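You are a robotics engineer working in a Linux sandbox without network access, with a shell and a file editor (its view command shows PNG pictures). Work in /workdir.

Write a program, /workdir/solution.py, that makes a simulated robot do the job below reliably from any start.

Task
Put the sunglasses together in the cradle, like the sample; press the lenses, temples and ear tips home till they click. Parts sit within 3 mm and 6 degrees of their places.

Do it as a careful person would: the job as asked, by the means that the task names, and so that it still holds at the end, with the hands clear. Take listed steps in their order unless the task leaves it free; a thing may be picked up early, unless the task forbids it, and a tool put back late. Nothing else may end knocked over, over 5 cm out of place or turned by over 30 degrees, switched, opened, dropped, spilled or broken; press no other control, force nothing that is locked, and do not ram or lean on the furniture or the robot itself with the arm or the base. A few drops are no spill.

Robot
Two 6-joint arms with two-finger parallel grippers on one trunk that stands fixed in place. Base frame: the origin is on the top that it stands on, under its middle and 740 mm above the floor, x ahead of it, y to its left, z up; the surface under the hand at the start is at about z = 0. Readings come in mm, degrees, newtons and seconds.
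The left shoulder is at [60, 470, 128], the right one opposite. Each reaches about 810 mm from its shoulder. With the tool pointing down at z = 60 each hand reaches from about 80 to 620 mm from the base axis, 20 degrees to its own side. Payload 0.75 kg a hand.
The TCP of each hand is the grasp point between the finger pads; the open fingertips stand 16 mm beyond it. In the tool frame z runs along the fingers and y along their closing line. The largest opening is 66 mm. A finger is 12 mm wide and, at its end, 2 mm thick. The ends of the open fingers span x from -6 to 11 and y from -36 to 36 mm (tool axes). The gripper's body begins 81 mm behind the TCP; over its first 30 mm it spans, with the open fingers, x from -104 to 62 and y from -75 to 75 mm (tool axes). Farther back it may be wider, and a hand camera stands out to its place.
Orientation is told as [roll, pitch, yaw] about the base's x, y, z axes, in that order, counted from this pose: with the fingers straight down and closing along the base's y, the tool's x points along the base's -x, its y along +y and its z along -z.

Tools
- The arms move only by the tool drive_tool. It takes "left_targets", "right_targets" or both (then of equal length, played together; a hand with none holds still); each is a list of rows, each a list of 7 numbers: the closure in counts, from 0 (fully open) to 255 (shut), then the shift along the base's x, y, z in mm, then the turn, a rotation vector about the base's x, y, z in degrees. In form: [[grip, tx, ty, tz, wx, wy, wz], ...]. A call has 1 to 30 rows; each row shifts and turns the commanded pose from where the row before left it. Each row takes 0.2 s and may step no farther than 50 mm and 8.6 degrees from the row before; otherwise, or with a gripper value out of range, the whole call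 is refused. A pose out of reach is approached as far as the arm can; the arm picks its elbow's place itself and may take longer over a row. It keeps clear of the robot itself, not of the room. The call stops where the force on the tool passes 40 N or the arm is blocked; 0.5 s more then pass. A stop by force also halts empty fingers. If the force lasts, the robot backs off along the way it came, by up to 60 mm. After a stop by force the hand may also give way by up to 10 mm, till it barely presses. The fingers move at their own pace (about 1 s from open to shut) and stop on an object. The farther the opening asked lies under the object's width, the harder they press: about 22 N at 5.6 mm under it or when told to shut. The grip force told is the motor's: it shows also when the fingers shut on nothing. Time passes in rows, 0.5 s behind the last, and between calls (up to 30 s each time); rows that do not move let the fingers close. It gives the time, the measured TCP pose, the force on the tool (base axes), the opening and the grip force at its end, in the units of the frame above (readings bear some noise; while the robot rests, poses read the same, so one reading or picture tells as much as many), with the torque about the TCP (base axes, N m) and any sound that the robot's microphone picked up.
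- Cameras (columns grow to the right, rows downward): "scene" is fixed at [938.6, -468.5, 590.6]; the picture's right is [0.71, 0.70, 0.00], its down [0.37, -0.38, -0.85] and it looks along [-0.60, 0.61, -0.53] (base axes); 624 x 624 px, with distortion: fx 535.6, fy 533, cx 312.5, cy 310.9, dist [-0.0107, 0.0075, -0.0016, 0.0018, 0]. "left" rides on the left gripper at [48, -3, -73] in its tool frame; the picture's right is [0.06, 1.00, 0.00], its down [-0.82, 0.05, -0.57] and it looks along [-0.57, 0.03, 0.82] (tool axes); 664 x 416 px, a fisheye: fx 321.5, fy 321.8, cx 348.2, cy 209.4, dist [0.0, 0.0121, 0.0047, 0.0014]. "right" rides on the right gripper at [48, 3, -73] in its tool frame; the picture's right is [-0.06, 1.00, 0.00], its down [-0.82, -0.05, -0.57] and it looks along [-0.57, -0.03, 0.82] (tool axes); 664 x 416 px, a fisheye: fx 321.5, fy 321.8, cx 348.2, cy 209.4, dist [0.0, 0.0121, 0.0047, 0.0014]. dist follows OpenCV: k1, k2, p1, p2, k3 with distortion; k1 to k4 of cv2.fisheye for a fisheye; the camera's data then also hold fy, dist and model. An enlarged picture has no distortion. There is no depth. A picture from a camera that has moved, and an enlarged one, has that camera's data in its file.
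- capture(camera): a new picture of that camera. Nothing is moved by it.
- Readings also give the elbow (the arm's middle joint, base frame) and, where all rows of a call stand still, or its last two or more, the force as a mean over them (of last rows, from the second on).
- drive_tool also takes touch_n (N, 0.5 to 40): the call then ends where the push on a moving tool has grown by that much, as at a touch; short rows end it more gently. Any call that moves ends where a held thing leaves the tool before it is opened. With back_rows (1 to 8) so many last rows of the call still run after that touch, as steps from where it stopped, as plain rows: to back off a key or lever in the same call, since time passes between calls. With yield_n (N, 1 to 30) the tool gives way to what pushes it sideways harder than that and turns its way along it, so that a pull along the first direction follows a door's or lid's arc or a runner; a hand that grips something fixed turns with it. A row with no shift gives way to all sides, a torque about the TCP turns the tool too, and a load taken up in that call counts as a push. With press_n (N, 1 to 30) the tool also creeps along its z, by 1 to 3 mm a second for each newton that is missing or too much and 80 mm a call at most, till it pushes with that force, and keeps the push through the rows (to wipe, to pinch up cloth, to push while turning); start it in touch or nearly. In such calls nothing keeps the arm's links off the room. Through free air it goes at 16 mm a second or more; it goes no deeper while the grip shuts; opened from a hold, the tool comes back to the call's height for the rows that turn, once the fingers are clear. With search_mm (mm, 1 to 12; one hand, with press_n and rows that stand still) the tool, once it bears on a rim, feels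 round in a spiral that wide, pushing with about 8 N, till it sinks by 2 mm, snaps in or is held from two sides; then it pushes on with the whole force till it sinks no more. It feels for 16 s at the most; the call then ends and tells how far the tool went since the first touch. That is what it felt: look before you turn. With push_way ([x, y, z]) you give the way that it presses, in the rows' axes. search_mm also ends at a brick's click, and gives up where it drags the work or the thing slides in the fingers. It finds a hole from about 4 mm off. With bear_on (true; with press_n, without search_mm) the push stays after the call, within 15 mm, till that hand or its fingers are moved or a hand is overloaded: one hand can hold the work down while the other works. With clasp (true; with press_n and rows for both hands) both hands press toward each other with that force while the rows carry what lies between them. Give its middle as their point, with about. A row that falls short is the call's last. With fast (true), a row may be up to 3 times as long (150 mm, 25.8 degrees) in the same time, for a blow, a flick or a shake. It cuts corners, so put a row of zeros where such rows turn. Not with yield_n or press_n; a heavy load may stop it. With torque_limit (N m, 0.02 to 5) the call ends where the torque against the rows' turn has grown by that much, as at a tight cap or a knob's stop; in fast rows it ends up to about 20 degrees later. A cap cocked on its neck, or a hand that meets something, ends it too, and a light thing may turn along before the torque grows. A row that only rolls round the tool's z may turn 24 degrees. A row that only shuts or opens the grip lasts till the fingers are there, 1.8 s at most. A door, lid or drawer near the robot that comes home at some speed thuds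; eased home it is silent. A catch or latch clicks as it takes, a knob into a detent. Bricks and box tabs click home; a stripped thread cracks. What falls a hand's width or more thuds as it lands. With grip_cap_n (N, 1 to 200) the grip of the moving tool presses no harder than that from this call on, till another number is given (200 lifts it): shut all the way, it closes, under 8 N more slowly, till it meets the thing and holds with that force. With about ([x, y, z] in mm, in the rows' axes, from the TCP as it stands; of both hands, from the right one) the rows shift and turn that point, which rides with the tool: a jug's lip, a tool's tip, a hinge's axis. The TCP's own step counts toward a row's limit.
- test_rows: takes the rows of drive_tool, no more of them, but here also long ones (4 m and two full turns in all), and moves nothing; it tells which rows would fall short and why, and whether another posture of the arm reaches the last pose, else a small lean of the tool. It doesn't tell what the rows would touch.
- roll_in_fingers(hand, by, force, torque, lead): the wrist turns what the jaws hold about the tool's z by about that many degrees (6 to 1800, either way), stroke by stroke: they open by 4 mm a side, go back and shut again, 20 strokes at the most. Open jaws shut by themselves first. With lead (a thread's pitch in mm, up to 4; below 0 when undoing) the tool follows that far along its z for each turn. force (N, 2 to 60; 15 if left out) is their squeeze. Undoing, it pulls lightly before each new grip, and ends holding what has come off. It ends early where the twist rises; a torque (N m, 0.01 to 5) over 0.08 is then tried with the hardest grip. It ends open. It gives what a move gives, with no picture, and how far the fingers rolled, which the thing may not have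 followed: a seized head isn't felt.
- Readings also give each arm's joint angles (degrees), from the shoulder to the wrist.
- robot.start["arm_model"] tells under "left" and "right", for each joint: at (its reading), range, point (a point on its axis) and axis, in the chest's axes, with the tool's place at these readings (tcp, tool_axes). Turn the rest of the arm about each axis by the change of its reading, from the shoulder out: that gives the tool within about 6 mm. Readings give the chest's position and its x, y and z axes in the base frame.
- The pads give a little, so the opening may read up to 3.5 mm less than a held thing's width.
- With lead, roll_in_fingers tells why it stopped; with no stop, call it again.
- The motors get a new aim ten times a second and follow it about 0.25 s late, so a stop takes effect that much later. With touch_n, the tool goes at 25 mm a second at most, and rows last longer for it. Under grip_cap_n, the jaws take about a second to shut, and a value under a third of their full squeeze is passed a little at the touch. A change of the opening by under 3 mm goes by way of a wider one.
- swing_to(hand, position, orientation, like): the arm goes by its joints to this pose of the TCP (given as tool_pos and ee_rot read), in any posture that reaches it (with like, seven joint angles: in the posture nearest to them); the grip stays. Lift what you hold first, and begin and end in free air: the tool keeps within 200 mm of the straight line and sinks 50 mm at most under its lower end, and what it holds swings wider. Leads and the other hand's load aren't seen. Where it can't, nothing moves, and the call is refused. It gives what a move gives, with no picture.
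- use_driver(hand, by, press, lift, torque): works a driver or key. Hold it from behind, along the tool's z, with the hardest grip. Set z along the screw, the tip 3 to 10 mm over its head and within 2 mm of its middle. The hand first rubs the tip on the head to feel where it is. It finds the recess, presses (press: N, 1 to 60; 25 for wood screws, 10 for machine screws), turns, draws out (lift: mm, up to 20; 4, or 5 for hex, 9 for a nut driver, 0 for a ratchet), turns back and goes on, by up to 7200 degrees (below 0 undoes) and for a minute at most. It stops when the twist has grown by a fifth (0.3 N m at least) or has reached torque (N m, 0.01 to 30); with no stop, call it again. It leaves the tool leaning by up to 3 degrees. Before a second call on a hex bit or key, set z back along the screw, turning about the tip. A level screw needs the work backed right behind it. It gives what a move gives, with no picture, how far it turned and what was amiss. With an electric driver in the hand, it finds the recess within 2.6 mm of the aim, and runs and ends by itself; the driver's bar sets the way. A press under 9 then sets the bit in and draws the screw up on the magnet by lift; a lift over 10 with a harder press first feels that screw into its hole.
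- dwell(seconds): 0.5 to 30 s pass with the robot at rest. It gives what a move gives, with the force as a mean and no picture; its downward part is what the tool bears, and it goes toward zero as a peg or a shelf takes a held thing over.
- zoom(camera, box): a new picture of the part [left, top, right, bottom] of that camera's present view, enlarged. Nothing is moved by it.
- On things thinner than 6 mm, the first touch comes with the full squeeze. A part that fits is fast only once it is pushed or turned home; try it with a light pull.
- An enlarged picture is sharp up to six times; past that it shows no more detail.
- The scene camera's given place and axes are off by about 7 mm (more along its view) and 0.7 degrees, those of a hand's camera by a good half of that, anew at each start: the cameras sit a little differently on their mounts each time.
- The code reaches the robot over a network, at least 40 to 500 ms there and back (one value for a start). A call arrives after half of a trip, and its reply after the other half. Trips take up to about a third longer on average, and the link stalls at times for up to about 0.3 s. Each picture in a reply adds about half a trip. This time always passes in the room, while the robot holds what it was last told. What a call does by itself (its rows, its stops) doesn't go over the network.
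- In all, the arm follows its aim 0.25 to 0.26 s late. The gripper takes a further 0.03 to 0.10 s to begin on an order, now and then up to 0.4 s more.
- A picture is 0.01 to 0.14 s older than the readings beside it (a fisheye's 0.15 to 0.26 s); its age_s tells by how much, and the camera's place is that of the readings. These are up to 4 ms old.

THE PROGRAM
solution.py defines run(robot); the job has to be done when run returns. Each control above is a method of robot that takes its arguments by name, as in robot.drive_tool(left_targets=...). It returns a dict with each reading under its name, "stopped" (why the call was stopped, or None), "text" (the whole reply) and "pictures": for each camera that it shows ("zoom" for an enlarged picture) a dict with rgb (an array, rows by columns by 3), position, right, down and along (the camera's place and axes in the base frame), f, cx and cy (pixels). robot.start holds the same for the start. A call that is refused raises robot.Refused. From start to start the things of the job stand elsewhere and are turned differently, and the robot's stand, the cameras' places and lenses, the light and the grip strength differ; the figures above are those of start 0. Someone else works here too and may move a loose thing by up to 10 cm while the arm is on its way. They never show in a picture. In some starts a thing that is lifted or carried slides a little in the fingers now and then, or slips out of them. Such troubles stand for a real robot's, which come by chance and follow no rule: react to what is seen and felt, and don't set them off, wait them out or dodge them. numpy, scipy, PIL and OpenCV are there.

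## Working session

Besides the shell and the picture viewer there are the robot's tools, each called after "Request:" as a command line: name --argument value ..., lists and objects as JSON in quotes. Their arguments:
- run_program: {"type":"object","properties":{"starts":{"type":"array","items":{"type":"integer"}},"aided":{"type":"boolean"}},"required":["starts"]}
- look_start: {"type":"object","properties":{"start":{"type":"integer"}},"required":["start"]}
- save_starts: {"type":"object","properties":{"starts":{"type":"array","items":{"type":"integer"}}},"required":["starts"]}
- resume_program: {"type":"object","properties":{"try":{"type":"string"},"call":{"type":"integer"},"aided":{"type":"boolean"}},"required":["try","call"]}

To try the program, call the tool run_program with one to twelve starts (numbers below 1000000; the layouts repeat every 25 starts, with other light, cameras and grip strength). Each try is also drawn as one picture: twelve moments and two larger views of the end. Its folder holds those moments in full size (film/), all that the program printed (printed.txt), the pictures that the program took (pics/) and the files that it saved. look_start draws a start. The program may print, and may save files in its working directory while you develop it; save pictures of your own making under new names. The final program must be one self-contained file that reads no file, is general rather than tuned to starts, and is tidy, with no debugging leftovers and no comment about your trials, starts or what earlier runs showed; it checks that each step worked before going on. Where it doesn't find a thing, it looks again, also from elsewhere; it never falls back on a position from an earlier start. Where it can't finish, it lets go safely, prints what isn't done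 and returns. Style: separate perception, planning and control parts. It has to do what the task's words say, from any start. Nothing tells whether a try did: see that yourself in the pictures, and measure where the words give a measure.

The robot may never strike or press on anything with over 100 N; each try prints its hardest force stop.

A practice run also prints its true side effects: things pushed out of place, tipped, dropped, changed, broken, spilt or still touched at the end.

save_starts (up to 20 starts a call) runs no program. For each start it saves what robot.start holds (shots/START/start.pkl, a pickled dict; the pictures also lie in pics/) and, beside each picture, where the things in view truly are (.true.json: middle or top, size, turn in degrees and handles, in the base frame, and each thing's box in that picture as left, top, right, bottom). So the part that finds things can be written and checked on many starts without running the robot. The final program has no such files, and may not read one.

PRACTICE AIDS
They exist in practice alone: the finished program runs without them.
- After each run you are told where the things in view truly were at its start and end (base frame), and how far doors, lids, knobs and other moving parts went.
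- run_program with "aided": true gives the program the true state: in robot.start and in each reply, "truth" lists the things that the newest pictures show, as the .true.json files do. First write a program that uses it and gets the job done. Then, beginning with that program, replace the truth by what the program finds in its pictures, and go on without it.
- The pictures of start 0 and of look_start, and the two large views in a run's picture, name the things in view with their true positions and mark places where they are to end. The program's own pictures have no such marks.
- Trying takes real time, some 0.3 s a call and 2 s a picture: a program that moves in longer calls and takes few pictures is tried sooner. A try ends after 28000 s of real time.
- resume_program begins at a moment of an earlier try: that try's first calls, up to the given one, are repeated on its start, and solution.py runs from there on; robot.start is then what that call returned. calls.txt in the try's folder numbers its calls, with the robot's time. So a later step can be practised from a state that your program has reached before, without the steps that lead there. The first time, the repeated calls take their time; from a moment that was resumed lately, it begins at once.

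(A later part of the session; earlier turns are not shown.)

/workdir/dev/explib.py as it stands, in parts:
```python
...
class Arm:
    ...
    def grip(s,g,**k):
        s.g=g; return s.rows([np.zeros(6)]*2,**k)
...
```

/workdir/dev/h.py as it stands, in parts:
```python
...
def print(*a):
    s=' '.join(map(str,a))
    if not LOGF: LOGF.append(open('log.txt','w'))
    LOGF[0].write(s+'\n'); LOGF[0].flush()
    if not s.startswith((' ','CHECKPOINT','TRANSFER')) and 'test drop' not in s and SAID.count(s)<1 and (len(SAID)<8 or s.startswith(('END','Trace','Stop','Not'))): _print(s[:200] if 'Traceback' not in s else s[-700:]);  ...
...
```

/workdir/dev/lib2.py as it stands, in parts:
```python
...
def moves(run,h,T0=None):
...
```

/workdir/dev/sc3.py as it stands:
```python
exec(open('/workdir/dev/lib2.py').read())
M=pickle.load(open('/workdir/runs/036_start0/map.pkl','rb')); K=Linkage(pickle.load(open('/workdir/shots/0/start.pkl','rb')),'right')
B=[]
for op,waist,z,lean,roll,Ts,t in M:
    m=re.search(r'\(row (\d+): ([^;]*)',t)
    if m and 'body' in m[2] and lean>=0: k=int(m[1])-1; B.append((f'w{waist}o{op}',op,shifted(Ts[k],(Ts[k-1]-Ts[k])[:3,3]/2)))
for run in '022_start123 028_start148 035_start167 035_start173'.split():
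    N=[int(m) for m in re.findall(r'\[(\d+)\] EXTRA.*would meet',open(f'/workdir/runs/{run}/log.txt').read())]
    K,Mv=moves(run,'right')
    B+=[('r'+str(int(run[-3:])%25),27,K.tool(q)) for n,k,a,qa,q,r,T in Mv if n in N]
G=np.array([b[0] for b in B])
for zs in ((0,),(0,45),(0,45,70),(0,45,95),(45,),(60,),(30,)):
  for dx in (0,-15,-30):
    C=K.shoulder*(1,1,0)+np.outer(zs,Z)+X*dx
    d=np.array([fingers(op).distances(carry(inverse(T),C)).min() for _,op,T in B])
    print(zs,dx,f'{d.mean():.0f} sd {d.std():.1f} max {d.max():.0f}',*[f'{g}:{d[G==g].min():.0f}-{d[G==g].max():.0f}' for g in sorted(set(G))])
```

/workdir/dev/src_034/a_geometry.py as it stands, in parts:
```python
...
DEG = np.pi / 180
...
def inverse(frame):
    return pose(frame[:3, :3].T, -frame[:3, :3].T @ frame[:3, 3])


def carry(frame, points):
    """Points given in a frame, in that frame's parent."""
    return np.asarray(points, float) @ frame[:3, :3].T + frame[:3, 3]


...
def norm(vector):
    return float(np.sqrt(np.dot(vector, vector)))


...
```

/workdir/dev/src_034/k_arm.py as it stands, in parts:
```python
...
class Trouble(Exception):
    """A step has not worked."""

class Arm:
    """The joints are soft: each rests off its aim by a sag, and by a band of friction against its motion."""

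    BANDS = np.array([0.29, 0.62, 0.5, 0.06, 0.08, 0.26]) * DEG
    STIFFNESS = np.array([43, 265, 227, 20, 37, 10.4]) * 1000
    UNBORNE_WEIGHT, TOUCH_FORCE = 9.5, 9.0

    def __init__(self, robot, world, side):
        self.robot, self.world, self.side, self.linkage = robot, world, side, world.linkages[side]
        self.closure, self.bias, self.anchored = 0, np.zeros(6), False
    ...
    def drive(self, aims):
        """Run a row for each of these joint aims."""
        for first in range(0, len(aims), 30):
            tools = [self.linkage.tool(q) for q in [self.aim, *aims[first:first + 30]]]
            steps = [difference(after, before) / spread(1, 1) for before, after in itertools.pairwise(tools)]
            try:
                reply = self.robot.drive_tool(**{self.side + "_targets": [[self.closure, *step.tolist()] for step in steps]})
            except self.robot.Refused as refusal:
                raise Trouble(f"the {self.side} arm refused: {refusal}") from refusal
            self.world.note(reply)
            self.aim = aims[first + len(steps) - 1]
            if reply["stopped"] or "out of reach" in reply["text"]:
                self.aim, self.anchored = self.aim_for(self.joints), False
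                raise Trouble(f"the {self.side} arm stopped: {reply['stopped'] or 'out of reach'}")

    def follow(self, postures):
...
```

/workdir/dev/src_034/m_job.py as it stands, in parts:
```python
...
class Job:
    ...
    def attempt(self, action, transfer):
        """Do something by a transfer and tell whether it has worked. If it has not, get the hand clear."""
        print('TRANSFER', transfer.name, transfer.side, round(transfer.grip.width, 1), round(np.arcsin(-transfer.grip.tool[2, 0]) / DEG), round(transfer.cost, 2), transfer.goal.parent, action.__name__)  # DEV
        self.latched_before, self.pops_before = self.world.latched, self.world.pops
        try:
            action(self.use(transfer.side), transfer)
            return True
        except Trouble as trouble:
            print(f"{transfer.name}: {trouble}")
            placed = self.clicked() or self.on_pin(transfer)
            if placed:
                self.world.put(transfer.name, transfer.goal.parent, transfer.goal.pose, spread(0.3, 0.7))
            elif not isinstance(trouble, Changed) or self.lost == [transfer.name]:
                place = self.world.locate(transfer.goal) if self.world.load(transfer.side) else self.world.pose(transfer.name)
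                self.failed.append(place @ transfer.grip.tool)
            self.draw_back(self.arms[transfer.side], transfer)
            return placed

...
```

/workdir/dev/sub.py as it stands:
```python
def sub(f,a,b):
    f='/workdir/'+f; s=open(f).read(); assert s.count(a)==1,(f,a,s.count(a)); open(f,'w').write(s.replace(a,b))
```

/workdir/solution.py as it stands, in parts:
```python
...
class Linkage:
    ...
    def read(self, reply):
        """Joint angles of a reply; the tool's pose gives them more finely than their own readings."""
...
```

```bash
cd /workdir; cat >> dev/sc3.py <<'E'
print()
OK=[]
for run in '022_start123 028_start148 035_start167 035_start173'.split():
    K,Mv=moves(run,'right'); prev=None
    for n,k,a,qa,q,r,T in Mv:
        if k=='drive_tool' and 'right_targets' in a and a['right_targets'][0][0]==255 and prev is not None and prev[0]<255 and norm((T[:3,3]-K.shoulder)[:2])<175: OK.append(('ok',27,T)); print(run,n,(q/DEG).round(),(T[:3,3]-K.shoulder*(1,1,0)).round(),prev)
        if k=='drive_tool' and 'right_targets' in a: prev=a['right_targets'][0][:1]
# the robot's own model: balls on the fingers against a ball on the base
from scipy.optimize import least_squares
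def gap(p,op,T):
    C=K.shoulder*(1,1,0)+(p[0],0,p[1]); c=carry(inverse(T),C)
    P=[((0,s*(op/2*p[2]+p[3]),p[4]),p[5]) for s in (1,-1)]+[((0,0,p[6]),p[7])]+[((0,s*p[8],p[9]),p[10]) for s in (1,-1)]
    return min(norm(c-a)-r for a,r in P)
best=None
for seed in range(12):
    p0=np.array([0,50,1,10,-20,110,10,115,40,-80,110.])+np.random.default_rng(seed).normal(0,1,11)*(5,10,.1,5,10,5,5,5,10,15,10)
    r=least_squares(lambda p:[gap(p,op,T) for _,op,T in B],p0)
    if best is None or r.cost<best.cost: best=r
print(best.x.round(1),best.fun.std(),abs(best.fun).max(),[round(gap(best.x,op,T)) for _,op,T in OK],best.fun[-14:].round())
E
python3 dev/sc3.py | tail -7
```

```text
028_start148 223 [ 72. -29. 151.  -3.  64. -11.] [ 51. 131.  60.] [143]
028_start148 333 [103.   8. 131.  -0.  86.   3.] [-35. 153.  48.] [151]
035_start167 230 [ 73.  -9. 142.  -6.  74. 165.] [ 62. 131.  55.] [140]
035_start167 302 [101.   7. 134.  -1.  86.  -4.] [-26. 138.  52.] [151]
035_start173 219 [ 73. -29. 151.  -3.  64.  -9.] [ 51. 132.  59.] [143]
035_start173 355 [103.   9. 130.   0.  87.   3.] [-35. 152.  49.] [151]
[ -5.2  59.5   1.6 -11.7 -13.5 133.1   9.5 126.4  17.8 -43.  141.8] 3.9457703323615574 11.162835847462503 [8, 23, 8, 24, 17, 7, 8, 23] [ 4.  3.  3.  3.  2.  3. -1. -2.  0.  4.  3.  3.  2.  3.]
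```

```bash
cd /workdir; python3 - <<'E'
import sys; sys.path.insert(0,'dev')
from sub import sub
sub('src/k_arm.py','''class Arm:
''','''class OutOfReach(Trouble):
    """The robot does not take a pose, so it is of no use to ask for it again."""


class Arm:
''')
sub('src/k_arm.py','''                raise Trouble(f"the {self.side} arm stopped: {reply['stopped'] or 'out of reach'}")
''','''                raise Trouble(reply["stopped"]) if reply["stopped"] else OutOfReach(f"the {self.side} arm falls short")
''')
sub('src/m_job.py','''                self.failed.append(place @ transfer.grip.tool)
''','''                self.failed += [place @ transfer.grip.tool] * (4 if isinstance(trouble, OutOfReach) else 1)
''')
E
dev/build.sh; python3 dev/p1.py 8 11
```

```text
 8 |Fr17/15 1.1|Lr37/-24 g46 2.9|Rr37/-12 g47 1.7|Rl11/-45 5.2|Ll13/15 1.1|Rl10/-45h-75 4.0|Ll10/27h165 1.2|5s
11 |Fr13/18 2.0|Lr50/16 2.8|Rr50/12 2.5|Rl13/15 1.0|Ll11/40 g45 4.5|Rl10/27h-165 1.2|Ll10/45h-120 3.1|6s
```

Request:
run_program --starts '[171,174,175,176,177,178,179,180,181,182,183,184]'

```text
start 171: the program ran to its end; ended at 377 s after 311 calls; force stops 0; side effects: none; picture: runs/037_start171/film.png
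truly, at the start (base frame, mm): frame cradle middle [456.0, -56.0, 11.0], turned 17.0 degrees; sunglasses frame middle [241.0, -301.0, 20.0], turned -136.0 degrees; left tinted lens middle [381.0, -226.0, 19.0], turned 82.0 degrees; right tinted lens middle [369.0, -314.0, 19.0], turned 82.0 degrees; left temple middle [346.0, 206.0, 62.0], turned 75.0 degrees; right temple middle [365.0, 282.0, 62.0], turned 75.0 degrees; ear tip middle [435.0, 182.0, 41.0], turned 75.0 degrees; ear tip middle [455.0, 259.0, 41.0], turned 75.0 degrees; job tray middle [331.0, -264.0, 8.0], turned 82.0 degrees; job tray middle [399.0, 233.0, 14.0], turned 75.0 degrees; mounted sample middle [179.0, 112.0, 90.0], turned 111.0 degrees
truly, at the end (base frame, mm): frame cradle middle [456.0, -56.0, 11.0], turned 17.0 degrees; sunglasses frame middle [455.0, -56.0, 21.0], turned 16.0 degrees; left tinted lens middle [421.0, -65.0, 19.0], turned 16.0 degrees; right tinted lens middle [488.0, -46.0, 19.0], turned 16.0 degrees; left temple middle [387.0, -65.0, 71.0], turned 18.0 degrees; right temple middle [517.0, -27.0, 71.0], turned 15.0 degrees; ear tip middle [391.0, -71.0, 134.0], turned 17.0 degrees; ear tip middle [517.0, -35.0, 134.0], turned 16.0 degrees; job tray middle [331.0, -264.0, 8.0], turned 82.0 degrees; job tray middle [399.0, 231.0, 14.0], turned 75.0 degrees; mounted sample middle [179.0, 112.0, 90.0], turned 111.0 degrees
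END mounted 7 clicks 6 pops 0 calls 311 real 554 cpu 21

start 174: the program ran to its end; ended at 406 s after 344 calls; force stops 0; side effects: none; picture: runs/037_start174/film.png
truly, at the start (base frame, mm): frame cradle middle [162.0, -37.0, 11.0], turned 163.0 degrees; sunglasses frame middle [-29.0, -209.0, 14.0], turned -99.0 degrees; left tinted lens middle [136.0, -233.0, 19.0], turned 87.0 degrees; right tinted lens middle [132.0, -322.0, 19.0], turned 87.0 degrees; left temple middle [111.0, 223.0, 62.0], turned 95.0 degrees; right temple middle [104.0, 301.0, 62.0], turned 95.0 degrees; ear tip middle [203.0, 230.0, 41.0], turned 95.0 degrees; ear tip middle [196.0, 310.0, 41.0], turned 95.0 degrees; job tray middle [153.0, 266.0, 14.0], turned 95.0 degrees; job tray middle [90.0, -275.0, 8.0], turned 87.0 degrees
truly, at the end (base frame, mm): frame cradle middle [162.0, -37.0, 11.0], turned 163.0 degrees; sunglasses frame middle [163.0, -36.0, 21.0], turned 163.0 degrees; left tinted lens middle [196.0, -46.0, 19.0], turned 163.0 degrees; right tinted lens middle [130.0, -26.0, 19.0], turned 163.0 degrees; left temple middle [225.0, -66.0, 71.0], turned 163.0 degrees; right temple middle [95.0, -26.0, 71.0], turned 164.0 degrees; ear tip middle [225.0, -58.0, 135.0], turned 163.0 degrees; ear tip middle [99.0, -20.0, 134.0], turned 164.0 degrees; job tray middle [154.0, 263.0, 14.0], turned 94.0 degrees; job tray middle [90.0, -275.0, 8.0], turned 87.0 degrees
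END mounted 7 clicks 6 pops 0 calls 344 real 613 cpu 25

start 175: the program ran to its end; ended at 452 s after 374 calls; force stops 0; side effects: none; picture: runs/037_start175/film.png
truly, at the start (base frame, mm): frame cradle middle [418.0, 111.0, 11.0], turned -135.0 degrees; sunglasses frame middle [240.0, -226.0, 20.0], turned -94.0 degrees; left tinted lens middle [354.0, -172.0, 19.0], turned 116.0 degrees; right tinted lens middle [392.0, -252.0, 19.0], turned 116.0 degrees; left temple middle [333.0, 305.0, 62.0], turned 87.0 degrees; right temple middle [337.0, 383.0, 62.0], turned 87.0 degrees; ear tip middle [425.0, 299.0, 41.0], turned 87.0 degrees; ear tip middle [430.0, 379.0, 41.0], turned 87.0 degrees; job tray middle [380.0, 342.0, 14.0], turned 87.0 degrees; mounted sample middle [93.0, 150.0, 90.0], turned 97.0 degrees; job tray middle [333.0, -232.0, 8.0], turned 116.0 degrees
truly, at the end (base frame, mm): frame cradle middle [418.0, 111.0, 11.0], turned -135.0 degrees; sunglasses frame middle [418.0, 112.0, 21.0], turned -135.0 degrees; left tinted lens middle [442.0, 136.0, 19.0], turned -136.0 degrees; right tinted lens middle [393.0, 87.0, 19.0], turned -135.0 degrees; left temple middle [473.0, 152.0, 71.0], turned -135.0 degrees; right temple middle [377.0, 57.0, 71.0], turned -135.0 degrees; ear tip middle [466.0, 155.0, 134.0], turned -133.0 degrees; ear tip middle [373.0, 63.0, 134.0], turned -133.0 degrees; job tray middle [379.0, 341.0, 14.0], turned 86.0 degrees; job tray middle [333.0, -232.0, 8.0], turned 116.0 degrees; mounted sample middle [93.0, 150.0, 90.0], turned 97.0 degrees
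left lens: the left lens is not seen where it was
END mounted 7 clicks 6 pops 0 calls 374 real 642 cpu 45

start 176: the program ran to its end; ended at 566 s after 377 calls; force stops 0; side effects: none; picture: runs/037_start176/film.png
truly, at the start (base frame, mm): frame cradle middle [177.0, 9.0, 11.0], turned -57.0 degrees; sunglasses frame middle [-46.0, -279.0, 17.0], turned -14.0 degrees; left tinted lens middle [82.0, -241.0, 19.0], turned 88.0 degrees; right tinted lens middle [79.0, -330.0, 19.0], turned 88.0 degrees; left temple middle [5.0, 255.0, 62.0], turned 65.0 degrees; right temple middle [39.0, 326.0, 62.0], turned 65.0 degrees; ear tip middle [88.0, 215.0, 41.0], turned 65.0 degrees; ear tip middle [123.0, 288.0, 41.0], turned 65.0 degrees; job tray middle [63.0, 271.0, 14.0], turned 65.0 degrees; job tray middle [36.0, -284.0, 8.0], turned 88.0 degrees
truly, at the end (base frame, mm): frame cradle middle [177.0, 9.0, 11.0], turned -57.0 degrees; sunglasses frame middle [178.0, 9.0, 21.0], turned -56.0 degrees; left tinted lens middle [158.0, 38.0, 19.0], turned -57.0 degrees; right tinted lens middle [197.0, -20.0, 19.0], turned -56.0 degrees; left temple middle [149.0, 71.0, 71.0], turned -57.0 degrees; right temple middle [224.0, -42.0, 71.0], turned -56.0 degrees; ear tip middle [144.0, 65.0, 134.0], turned -57.0 degrees; ear tip middle [216.0, -44.0, 134.0], turned -56.0 degrees; job tray middle [62.0, 268.0, 14.0], turned 64.0 degrees; job tray middle [36.0, -284.0, 8.0], turned 88.0 degrees
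frame: it has slid in the fingers
left lens: it has slid in the fingers
END mounted 7 clicks 6 pops 0 calls 377 real 718 cpu 27

start 177: the program ran to its end; ended at 403 s after 352 calls; force stops 0; side effects: none; picture: runs/037_start177/film.png
truly, at the start (base frame, mm): frame cradle middle [188.0, -43.0, 11.0], turned 81.0 degrees; sunglasses frame middle [-38.0, -263.0, 20.0], turned -157.0 degrees; left tinted lens middle [91.0, -226.0, 19.0], turned 86.0 degrees; right tinted lens middle [84.0, -314.0, 19.0], turned 86.0 degrees; left temple middle [106.0, 184.0, 62.0], turned 91.0 degrees; right temple middle [104.0, 262.0, 62.0], turned 91.0 degrees; ear tip middle [198.0, 185.0, 41.0], turned 91.0 degrees; ear tip middle [197.0, 265.0, 41.0], turned 91.0 degrees; job tray middle [150.0, 224.0, 14.0], turned 91.0 degrees; job tray middle [43.0, -266.0, 8.0], turned 86.0 degrees
truly, at the end (base frame, mm): frame cradle middle [188.0, -43.0, 11.0], turned 81.0 degrees; sunglasses frame middle [189.0, -42.0, 21.0], turned 81.0 degrees; left tinted lens middle [184.0, -77.0, 19.0], turned 81.0 degrees; right tinted lens middle [194.0, -8.0, 19.0], turned 81.0 degrees; left temple middle [168.0, -108.0, 71.0], turned 81.0 degrees; right temple middle [189.0, 26.0, 71.0], turned 82.0 degrees; ear tip middle [176.0, -107.0, 134.0], turned 81.0 degrees; ear tip middle [196.0, 23.0, 134.0], turned 81.0 degrees; job tray middle [152.0, 222.0, 14.0], turned 91.0 degrees; job tray middle [43.0, -266.0, 8.0], turned 86.0 degrees
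END mounted 7 clicks 6 pops 0 calls 352 real 593 cpu 22

start 178: the program ran to its end; ended at 455 s after 385 calls; force stops 0; side effects: none; picture: runs/037_start178/film.png
truly, at the start (base frame, mm): frame cradle middle [212.0, 35.0, 11.0], turned -88.0 degrees; sunglasses frame middle [397.0, -5.0, 7.0], turned 111.0 degrees; left tinted lens middle [319.0, -178.0, 19.0], turned 104.0 degrees; right tinted lens middle [340.0, -264.0, 19.0], turned 104.0 degrees; left temple middle [239.0, 302.0, 62.0], turned 73.0 degrees; right temple middle [262.0, 377.0, 62.0], turned 73.0 degrees; ear tip middle [327.0, 274.0, 41.0], turned 73.0 degrees; ear tip middle [350.0, 351.0, 41.0], turned 73.0 degrees; job tray middle [294.0, 326.0, 14.0], turned 73.0 degrees; job tray middle [286.0, -232.0, 8.0], turned 104.0 degrees; mounted sample middle [56.0, 162.0, 90.0], turned 102.0 degrees
truly, at the end (base frame, mm): frame cradle middle [212.0, 35.0, 11.0], turned -88.0 degrees; sunglasses frame middle [213.0, 36.0, 21.0], turned -88.0 degrees; left tinted lens middle [212.0, 70.0, 19.0], turned -87.0 degrees; right tinted lens middle [214.0, 1.0, 19.0], turned -89.0 degrees; left temple middle [221.0, 104.0, 71.0], turned -88.0 degrees; right temple middle [225.0, -32.0, 71.0], turned -88.0 degrees; ear tip middle [214.0, 101.0, 134.0], turned -90.0 degrees; ear tip middle [218.0, -29.0, 134.0], turned -89.0 degrees; job tray middle [295.0, 326.0, 14.0], turned 73.0 degrees; job tray middle [286.0, -232.0, 8.0], turned 104.0 degrees
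END mounted 7 clicks 6 pops 0 calls 385 real 649 cpu 20

start 179: the program ran to its end; ended at 448 s after 316 calls; force stops 0; side effects: none; picture: runs/037_start179/film.png
truly, at the start (base frame, mm): frame cradle middle [301.0, 16.0, 11.0], turned 24.0 degrees; sunglasses frame middle [160.0, -281.0, 14.0], turned -26.0 degrees; left tinted lens middle [343.0, -234.0, 19.0], turned 93.0 degrees; right tinted lens middle [348.0, -322.0, 19.0], turned 93.0 degrees; left temple middle [385.0, 246.0, 62.0], turned 86.0 degrees; right temple middle [390.0, 325.0, 62.0], turned 86.0 degrees; ear tip middle [477.0, 240.0, 41.0], turned 86.0 degrees; ear tip middle [482.0, 319.0, 41.0], turned 86.0 degrees; job tray middle [432.0, 283.0, 14.0], turned 86.0 degrees; job tray middle [301.0, -281.0, 8.0], turned 93.0 degrees; mounted sample middle [111.0, -45.0, 90.0], turned 85.0 degrees
truly, at the end (base frame, mm): frame cradle middle [301.0, 16.0, 11.0], turned 24.0 degrees; sunglasses frame middle [302.0, 16.0, 21.0], turned 25.0 degrees; left tinted lens middle [270.0, 2.0, 19.0], turned 25.0 degrees; right tinted lens middle [333.0, 31.0, 19.0], turned 24.0 degrees; left temple middle [236.0, -3.0, 71.0], turned 22.0 degrees; right temple middle [359.0, 54.0, 71.0], turned 25.0 degrees; ear tip middle [241.0, -9.0, 134.0], turned 23.0 degrees; ear tip middle [360.0, 46.0, 134.0], turned 24.0 degrees; job tray middle [301.0, -281.0, 8.0], turned 93.0 degrees; job tray middle [432.0, 282.0, 14.0], turned 87.0 degrees
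END mounted 7 clicks 6 pops 0 calls 316 real 613 cpu 21

start 180: the program ran to its end; ended at 361 s after 327 calls; force stops 0; side effects: none; picture: runs/037_start180/film.png
truly, at the start (base frame, mm): frame cradle middle [427.0, -57.0, 11.0], turned -170.0 degrees; sunglasses frame middle [224.0, -402.0, 18.0], turned 69.0 degrees; left tinted lens middle [352.0, -257.0, 19.0], turned 102.0 degrees; right tinted lens middle [370.0, -344.0, 19.0], turned 102.0 degrees; left temple middle [325.0, 181.0, 62.0], turned 80.0 degrees; right temple middle [338.0, 258.0, 62.0], turned 80.0 degrees; ear tip middle [415.0, 164.0, 41.0], turned 80.0 degrees; ear tip middle [429.0, 243.0, 41.0], turned 80.0 degrees; job tray middle [376.0, 212.0, 14.0], turned 80.0 degrees; job tray middle [317.0, -309.0, 8.0], turned 102.0 degrees; mounted sample middle [63.0, -175.0, 90.0], turned 117.0 degrees
truly, at the end (base frame, mm): frame cradle middle [427.0, -57.0, 11.0], turned -170.0 degrees; sunglasses frame middle [426.0, -57.0, 21.0], turned -169.0 degrees; left tinted lens middle [460.0, -50.0, 19.0], turned -169.0 degrees; right tinted lens middle [392.0, -63.0, 19.0], turned -169.0 degrees; left temple middle [495.0, -54.0, 71.0], turned -169.0 degrees; right temple middle [362.0, -79.0, 71.0], turned -171.0 degrees; ear tip middle [491.0, -48.0, 134.0], turned -169.0 degrees; ear tip middle [363.0, -72.0, 134.0], turned -170.0 degrees; job tray middle [317.0, -309.0, 8.0], turned 102.0 degrees; job tray middle [374.0, 212.0, 14.0], turned 80.0 degrees; face cloth middle [192.0, 708.0, 19.0], its own corners [[146.0, 809.0, 3.0], [139.0, 672.0, 6.0], [229.0, 580.0, 3.0], [269.0, 760.0, 4.0]], 32% lying open
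END mounted 7 clicks 7 pops 1 calls 327 real 553 cpu 22

start 181: the program ran to its end; ended at 492 s after 337 calls; force stops 0; side effects: none; picture: runs/037_start181/film.png
truly, at the start (base frame, mm): frame cradle middle [191.0, 71.0, 11.0], turned 76.0 degrees; sunglasses frame middle [212.0, 249.0, 17.0], turned -168.0 degrees; left tinted lens middle [90.0, 265.0, 19.0], turned -90.0 degrees; right tinted lens middle [90.0, 354.0, 19.0], turned -90.0 degrees; left temple middle [141.0, -206.0, 62.0], turned -75.0 degrees; right temple middle [162.0, -281.0, 62.0], turned -75.0 degrees; ear tip middle [52.0, -229.0, 41.0], turned -75.0 degrees; ear tip middle [73.0, -306.0, 41.0], turned -75.0 degrees; mounted sample middle [395.0, -73.0, 90.0], turned -105.0 degrees; job tray middle [108.0, -255.0, 14.0], turned -75.0 degrees; job tray middle [135.0, 309.0, 8.0], turned -90.0 degrees
truly, at the end (base frame, mm): frame cradle middle [191.0, 71.0, 11.0], turned 76.0 degrees; sunglasses frame middle [190.0, 71.0, 21.0], turned 77.0 degrees; left tinted lens middle [182.0, 37.0, 19.0], turned 77.0 degrees; right tinted lens middle [198.0, 105.0, 19.0], turned 77.0 degrees; left temple middle [165.0, 8.0, 71.0], turned 76.0 degrees; right temple middle [196.0, 139.0, 71.0], turned 78.0 degrees; ear tip middle [172.0, 8.0, 134.0], turned 76.0 degrees; ear tip middle [203.0, 136.0, 134.0], turned 78.0 degrees; job tray middle [135.0, 309.0, 8.0], turned -90.0 degrees; job tray middle [109.0, -255.0, 14.0], turned -75.0 degrees; face cloth middle [258.0, -758.0, 19.0], its own corners [[304.0, -859.0, 3.0], [311.0, -722.0, 6.0], [221.0, -630.0, 3.0], [181.0, -810.0, 4.0]], 32% lying open; mounted sample middle [395.0, -73.0, 90.0], turned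 -105.0 degrees; lens towel middle [439.0, -754.0, 14.0], its own corners [[399.0, -726.0, 4.0], [375.0, -671.0, 22.0], [562.0, -745.0, 1.0], [469.0, -865.0, 4.0]], 37% lying open
left ear tip: it has slid in the fingers
END mounted 7 clicks 6 pops 0 calls 337 real 705 cpu 44

start 182: the program ran to its end; ended at 597 s after 393 calls; force stops 0; side effects: none; picture: runs/037_start182/film.png
truly, at the start (base frame, mm): frame cradle middle [436.0, 48.0, 11.0], turned -60.0 degrees; sunglasses frame middle [264.0, -3.0, 7.0], turned 85.0 degrees; left tinted lens middle [423.0, -291.0, 19.0], turned 78.0 degrees; right tinted lens middle [404.0, -378.0, 19.0], turned 78.0 degrees; left temple middle [380.0, 256.0, 62.0], turned 99.0 degrees; right temple middle [367.0, 334.0, 62.0], turned 99.0 degrees; ear tip middle [471.0, 270.0, 41.0], turned 99.0 degrees; ear tip middle [458.0, 349.0, 41.0], turned 99.0 degrees; job tray middle [418.0, 302.0, 14.0], turned 99.0 degrees; mounted sample middle [131.0, -144.0, 90.0], turned 101.0 degrees; job tray middle [370.0, -325.0, 8.0], turned 78.0 degrees
truly, at the end (base frame, mm): frame cradle middle [436.0, 48.0, 11.0], turned -60.0 degrees; sunglasses frame middle [436.0, 48.0, 21.0], turned -59.0 degrees; left tinted lens middle [418.0, 78.0, 19.0], turned -58.0 degrees; right tinted lens middle [454.0, 19.0, 19.0], turned -58.0 degrees; left temple middle [409.0, 112.0, 71.0], turned -59.0 degrees; right temple middle [480.0, -4.0, 71.0], turned -58.0 degrees; ear tip middle [404.0, 106.0, 134.0], turned -58.0 degrees; ear tip middle [472.0, -6.0, 134.0], turned -59.0 degrees; job tray middle [370.0, -325.0, 8.0], turned 78.0 degrees; job tray middle [419.0, 300.0, 14.0], turned 98.0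 degrees; mounted sample middle [131.0, -144.0, 90.0], turned 101.0 degrees; face cloth middle [242.0, 758.0, 19.0], its own corners [[196.0, 859.0, 3.0], [189.0, 722.0, 6.0], [279.0, 630.0, 3.0], [319.0, 810.0, 4.0]], 32% lying open
right lens: the right lens is not seen where it was
END mounted 7 clicks 6 pops 0 calls 393 real 757 cpu 35

start 183: the program ran to its end; ended at 468 s after 395 calls; force stops 0; side effects: none; picture: runs/037_start183/film.png
truly, at the start (base frame, mm): frame cradle middle [466.0, -26.0, 11.0], turned -73.0 degrees; sunglasses frame middle [401.0, -335.0, 14.0], turned 91.0 degrees; left tinted lens middle [326.0, -309.0, 19.0], turned 91.0 degrees; right tinted lens middle [328.0, -398.0, 19.0], turned 91.0 degrees; left temple middle [336.0, 184.0, 62.0], turned 118.0 degrees; right temple middle [299.0, 254.0, 62.0], turned 118.0 degrees; ear tip middle [418.0, 226.0, 41.0], turned 118.0 degrees; ear tip middle [381.0, 297.0, 41.0], turned 118.0 degrees; job tray middle [357.0, 240.0, 14.0], turned 118.0 degrees; job tray middle [283.0, -355.0, 8.0], turned 91.0 degrees; mounted sample middle [61.0, -186.0, 90.0], turned 52.0 degrees
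truly, at the end (base frame, mm): frame cradle middle [466.0, -26.0, 11.0], turned -73.0 degrees; sunglasses frame middle [467.0, -26.0, 21.0], turned -72.0 degrees; left tinted lens middle [456.0, 8.0, 19.0], turned -73.0 degrees; right tinted lens middle [477.0, -59.0, 19.0], turned -73.0 degrees; left temple middle [456.0, 42.0, 71.0], turned -71.0 degrees; right temple middle [497.0, -87.0, 71.0], turned -73.0 degrees; ear tip middle [450.0, 38.0, 134.0], turned -72.0 degrees; ear tip middle [489.0, -87.0, 134.0], turned -73.0 degrees; job tray middle [283.0, -355.0, 8.0], turned 91.0 degrees; job tray middle [358.0, 241.0, 14.0], turned 117.0 degrees; face cloth middle [192.0, 708.0, 19.0], its own corners [[146.0, 809.0, 3.0], [139.0, 672.0, 6.0], [229.0, 580.0, 3.0], [269.0, 760.0, 4.0]], 32% lying open; mounted sample middle [61.0, -186.0, 90.0], turned 52.0 degrees
END mounted 7 clicks 6 pops 0 calls 395 real 662 cpu 30

start 184: the program ran to its end; ended at 383 s after 328 calls; force stops 0; side effects: none; picture: runs/037_start184/film.png
truly, at the start (base frame, mm): frame cradle middle [238.0, 32.0, 11.0], turned 97.0 degrees; sunglasses frame middle [6.0, 205.0, 13.0], turned 90.0 degrees; left tinted lens middle [86.0, 263.0, 19.0], turned -91.0 degrees; right tinted lens middle [88.0, 351.0, 19.0], turned -91.0 degrees; left temple middle [132.0, -248.0, 62.0], turned -103.0 degrees; right temple middle [114.0, -325.0, 62.0], turned -103.0 degrees; ear tip middle [43.0, -226.0, 41.0], turned -103.0 degrees; ear tip middle [24.0, -304.0, 41.0], turned -103.0 degrees; mounted sample middle [401.0, -38.0, 90.0], turned -72.0 degrees; job tray middle [80.0, -276.0, 14.0], turned -103.0 degrees; job tray middle [132.0, 306.0, 8.0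], turned -91.0 degrees
truly, at the end (base frame, mm): frame cradle middle [238.0, 32.0, 11.0], turned 97.0 degrees; sunglasses frame middle [237.0, 32.0, 21.0], turned 99.0 degrees; left tinted lens middle [243.0, -2.0, 19.0], turned 99.0 degrees; right tinted lens middle [232.0, 66.0, 19.0], turned 99.0 degrees; left temple middle [237.0, -36.0, 71.0], turned 99.0 degrees; right temple middle [217.0, 97.0, 71.0], turned 99.0 degrees; ear tip middle [244.0, -33.0, 134.0], turned 99.0 degrees; ear tip middle [224.0, 97.0, 134.0], turned 99.0 degrees; job tray middle [132.0, 306.0, 8.0], turned -91.0 degrees; job tray middle [79.0, -271.0, 14.0], turned -104.0 degrees; face cloth middle [258.0, -758.0, 19.0], its own corners [[304.0, -859.0, 3.0], [311.0, -722.0, 6.0], [221.0, -630.0, 3.0], [182.0, -810.0, 4.0]], 32% lying open; lens towel middle [439.0, -753.0, 14.0], its own corners [[399.0, -726.0, 4.0], [375.0, -671.0, 22.0], [562.0, -745.0, 1.0], [469.0, -865.0, 4.0]], 37% lying open
right ear tip: it has slid in the fingers
END mounted 7 clicks 6 pops 0 calls 328 real 583 cpu 24
```

```bash
cd /workdir; cp -r src dev/src_037; for s in 175 182; do grep -B6 -A22 "is not seen where" runs/037_start$s/log.txt | grep -v settle | cut -c1-150; echo; done
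```

```text
  [128] r sees left lens 0.96 n209 [ 0.85  1.27 -0.17] [-0.1  0.  -0.1] tr 1.55
CHECKPOINT  128 t 138.1
TRANSFER left lens left 37.2 -4 2.16 frame move
  [133] l sees left lens 0.00! n190 [0. 0. 0.] [0. 0. 0.] tr 0.00
  [133] l sees left lens 0.00! n190 [0. 0. 0.] [0. 0. 0.] tr 0.00
  [133] l sees left lens 0.00! n190 [0. 0. 0.] [0. 0. 0.] tr 0.00
left lens: the left lens is not seen where it was
CHECKPOINT  137 t 153.5
  [146] r confirm left lens False score 0.84 0.90 0.90 0.89 0.88 0.88 37 [183.  24.  10.] -6 180
  [153] r confirm left lens True score 0.89 0.95 0.95 0.94 0.94 0.93 37 [184.  21.   0.] 0 1
  [162] l confirm left lens True score 1.00 0.95 0.95 0.95 0.95 0.91 37 [185.  22.  -1.] 0 0
TRANSFER left lens left 37.2 4 2.35 frame move
  [166] l sees left lens 0.90 n187 [-0.54 -0.38  0.56] [-0.4  0.2  0. ] tr 0.90
  [170] l sees left lens 0.83 n252 [-0.07 -0.02 -0.04] [-0.1  0.1 -0. ] tr 0.05
   crept [-0.  -0.8 -0.4]
   width 35.5
  [176] l sees left lens 0.99 n197 [-0.22 -0.75 -0.1 ] [-0.2  0.1 -0.3] tr 0.87
  [180] l load left lens True  | 0.96 | 0.98 2 [ 0.05  0.01 -0.1 ] [-0. -0. -0.] 35.5 sd 0.4
  [182] l sees frame 0.97 n169 [ 0.28 -0.12 -0.16] [ 0.1 -0.1  0.1] tr 0.39
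  [185] l sees frame 0.98 n235 [-0.2   0.08  0.02] [-0.1 -0.3 -0. ] tr 0.24
   lower (0, 0) [ 0.36 -0.03  1.32]

CHECKPOINT  189 t 280.4
TRANSFER right lens left 37.2 12 2.76 frame move
  [194] l sees right lens 0.98 n191 [0.06 0.11 0.37] [0.  0.1 0. ] tr 0.30
  [198] l sees right lens 0.00! n260 [0. 0. 0.] [0. 0. 0.] tr 0.00
  [198] l sees right lens 0.00! n260 [0. 0. 0.] [0. 0. 0.] tr 0.00
  [198] l sees right lens 0.11! n232 [-0.42 11.86  3.98] [ 1.2 -0.5  1.3] tr 12.86
right lens: the right lens is not seen where it was
CHECKPOINT  201 t 303.6
  [210] r confirm right lens True score 0.99 0.82 0.81 0.81 0.81 0.81 37 [318. -44.   0.] -64 1
  [217] r confirm right lens True score 1.00 0.93 0.93 0.92 0.92 0.92 36 [317. -44.   0.] -64 0
TRANSFER right lens left 37.2 12 3.2 frame move
  [221] l sees right lens 0.98 n182 [ 0.13  0.01 -0.07] [ 0.  0. -0.] tr 0.10
  [225] l sees right lens 0.98 n258 [-0.08 -0.08 -0.52] [-0.  -0.  -0.1] tr 0.44
   crept [ 1.4 -0.6  0.2]
   width 35.5
  [231] l sees right lens 1.00 n199 [0.13 0.71 0.05] [-0.2  0.   0.1] tr 0.72
  [234] l load right lens True  | 0.96 | 0.96 2 [ 0.03  0.   -0.04] [ 0.  0. -0.] 35.5 sd 0.3
  [236] l sees frame 0.96 n188 [ 0.01  0.08 -0.18] [0.1 0.1 0. ] tr 0.15
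  [239] l sees frame 0.96 n259 [-0.12 -0.03  0.24] [0.  0.2 0.1] tr 0.07
   lower (0, 0) [ 0.13 -0.92  1.57]
```

```bash
cd /workdir
cat > dev/final.sh <<'E'
#!/bin/bash
cd /workdir; cat src/*.py | grep -v '# DEV' > solution.py; python3 -c "import ast;ast.parse(open('/workdir/solution.py').read())"; wc solution.py
E
chmod +x dev/final.sh
```

```text
(no output)
```

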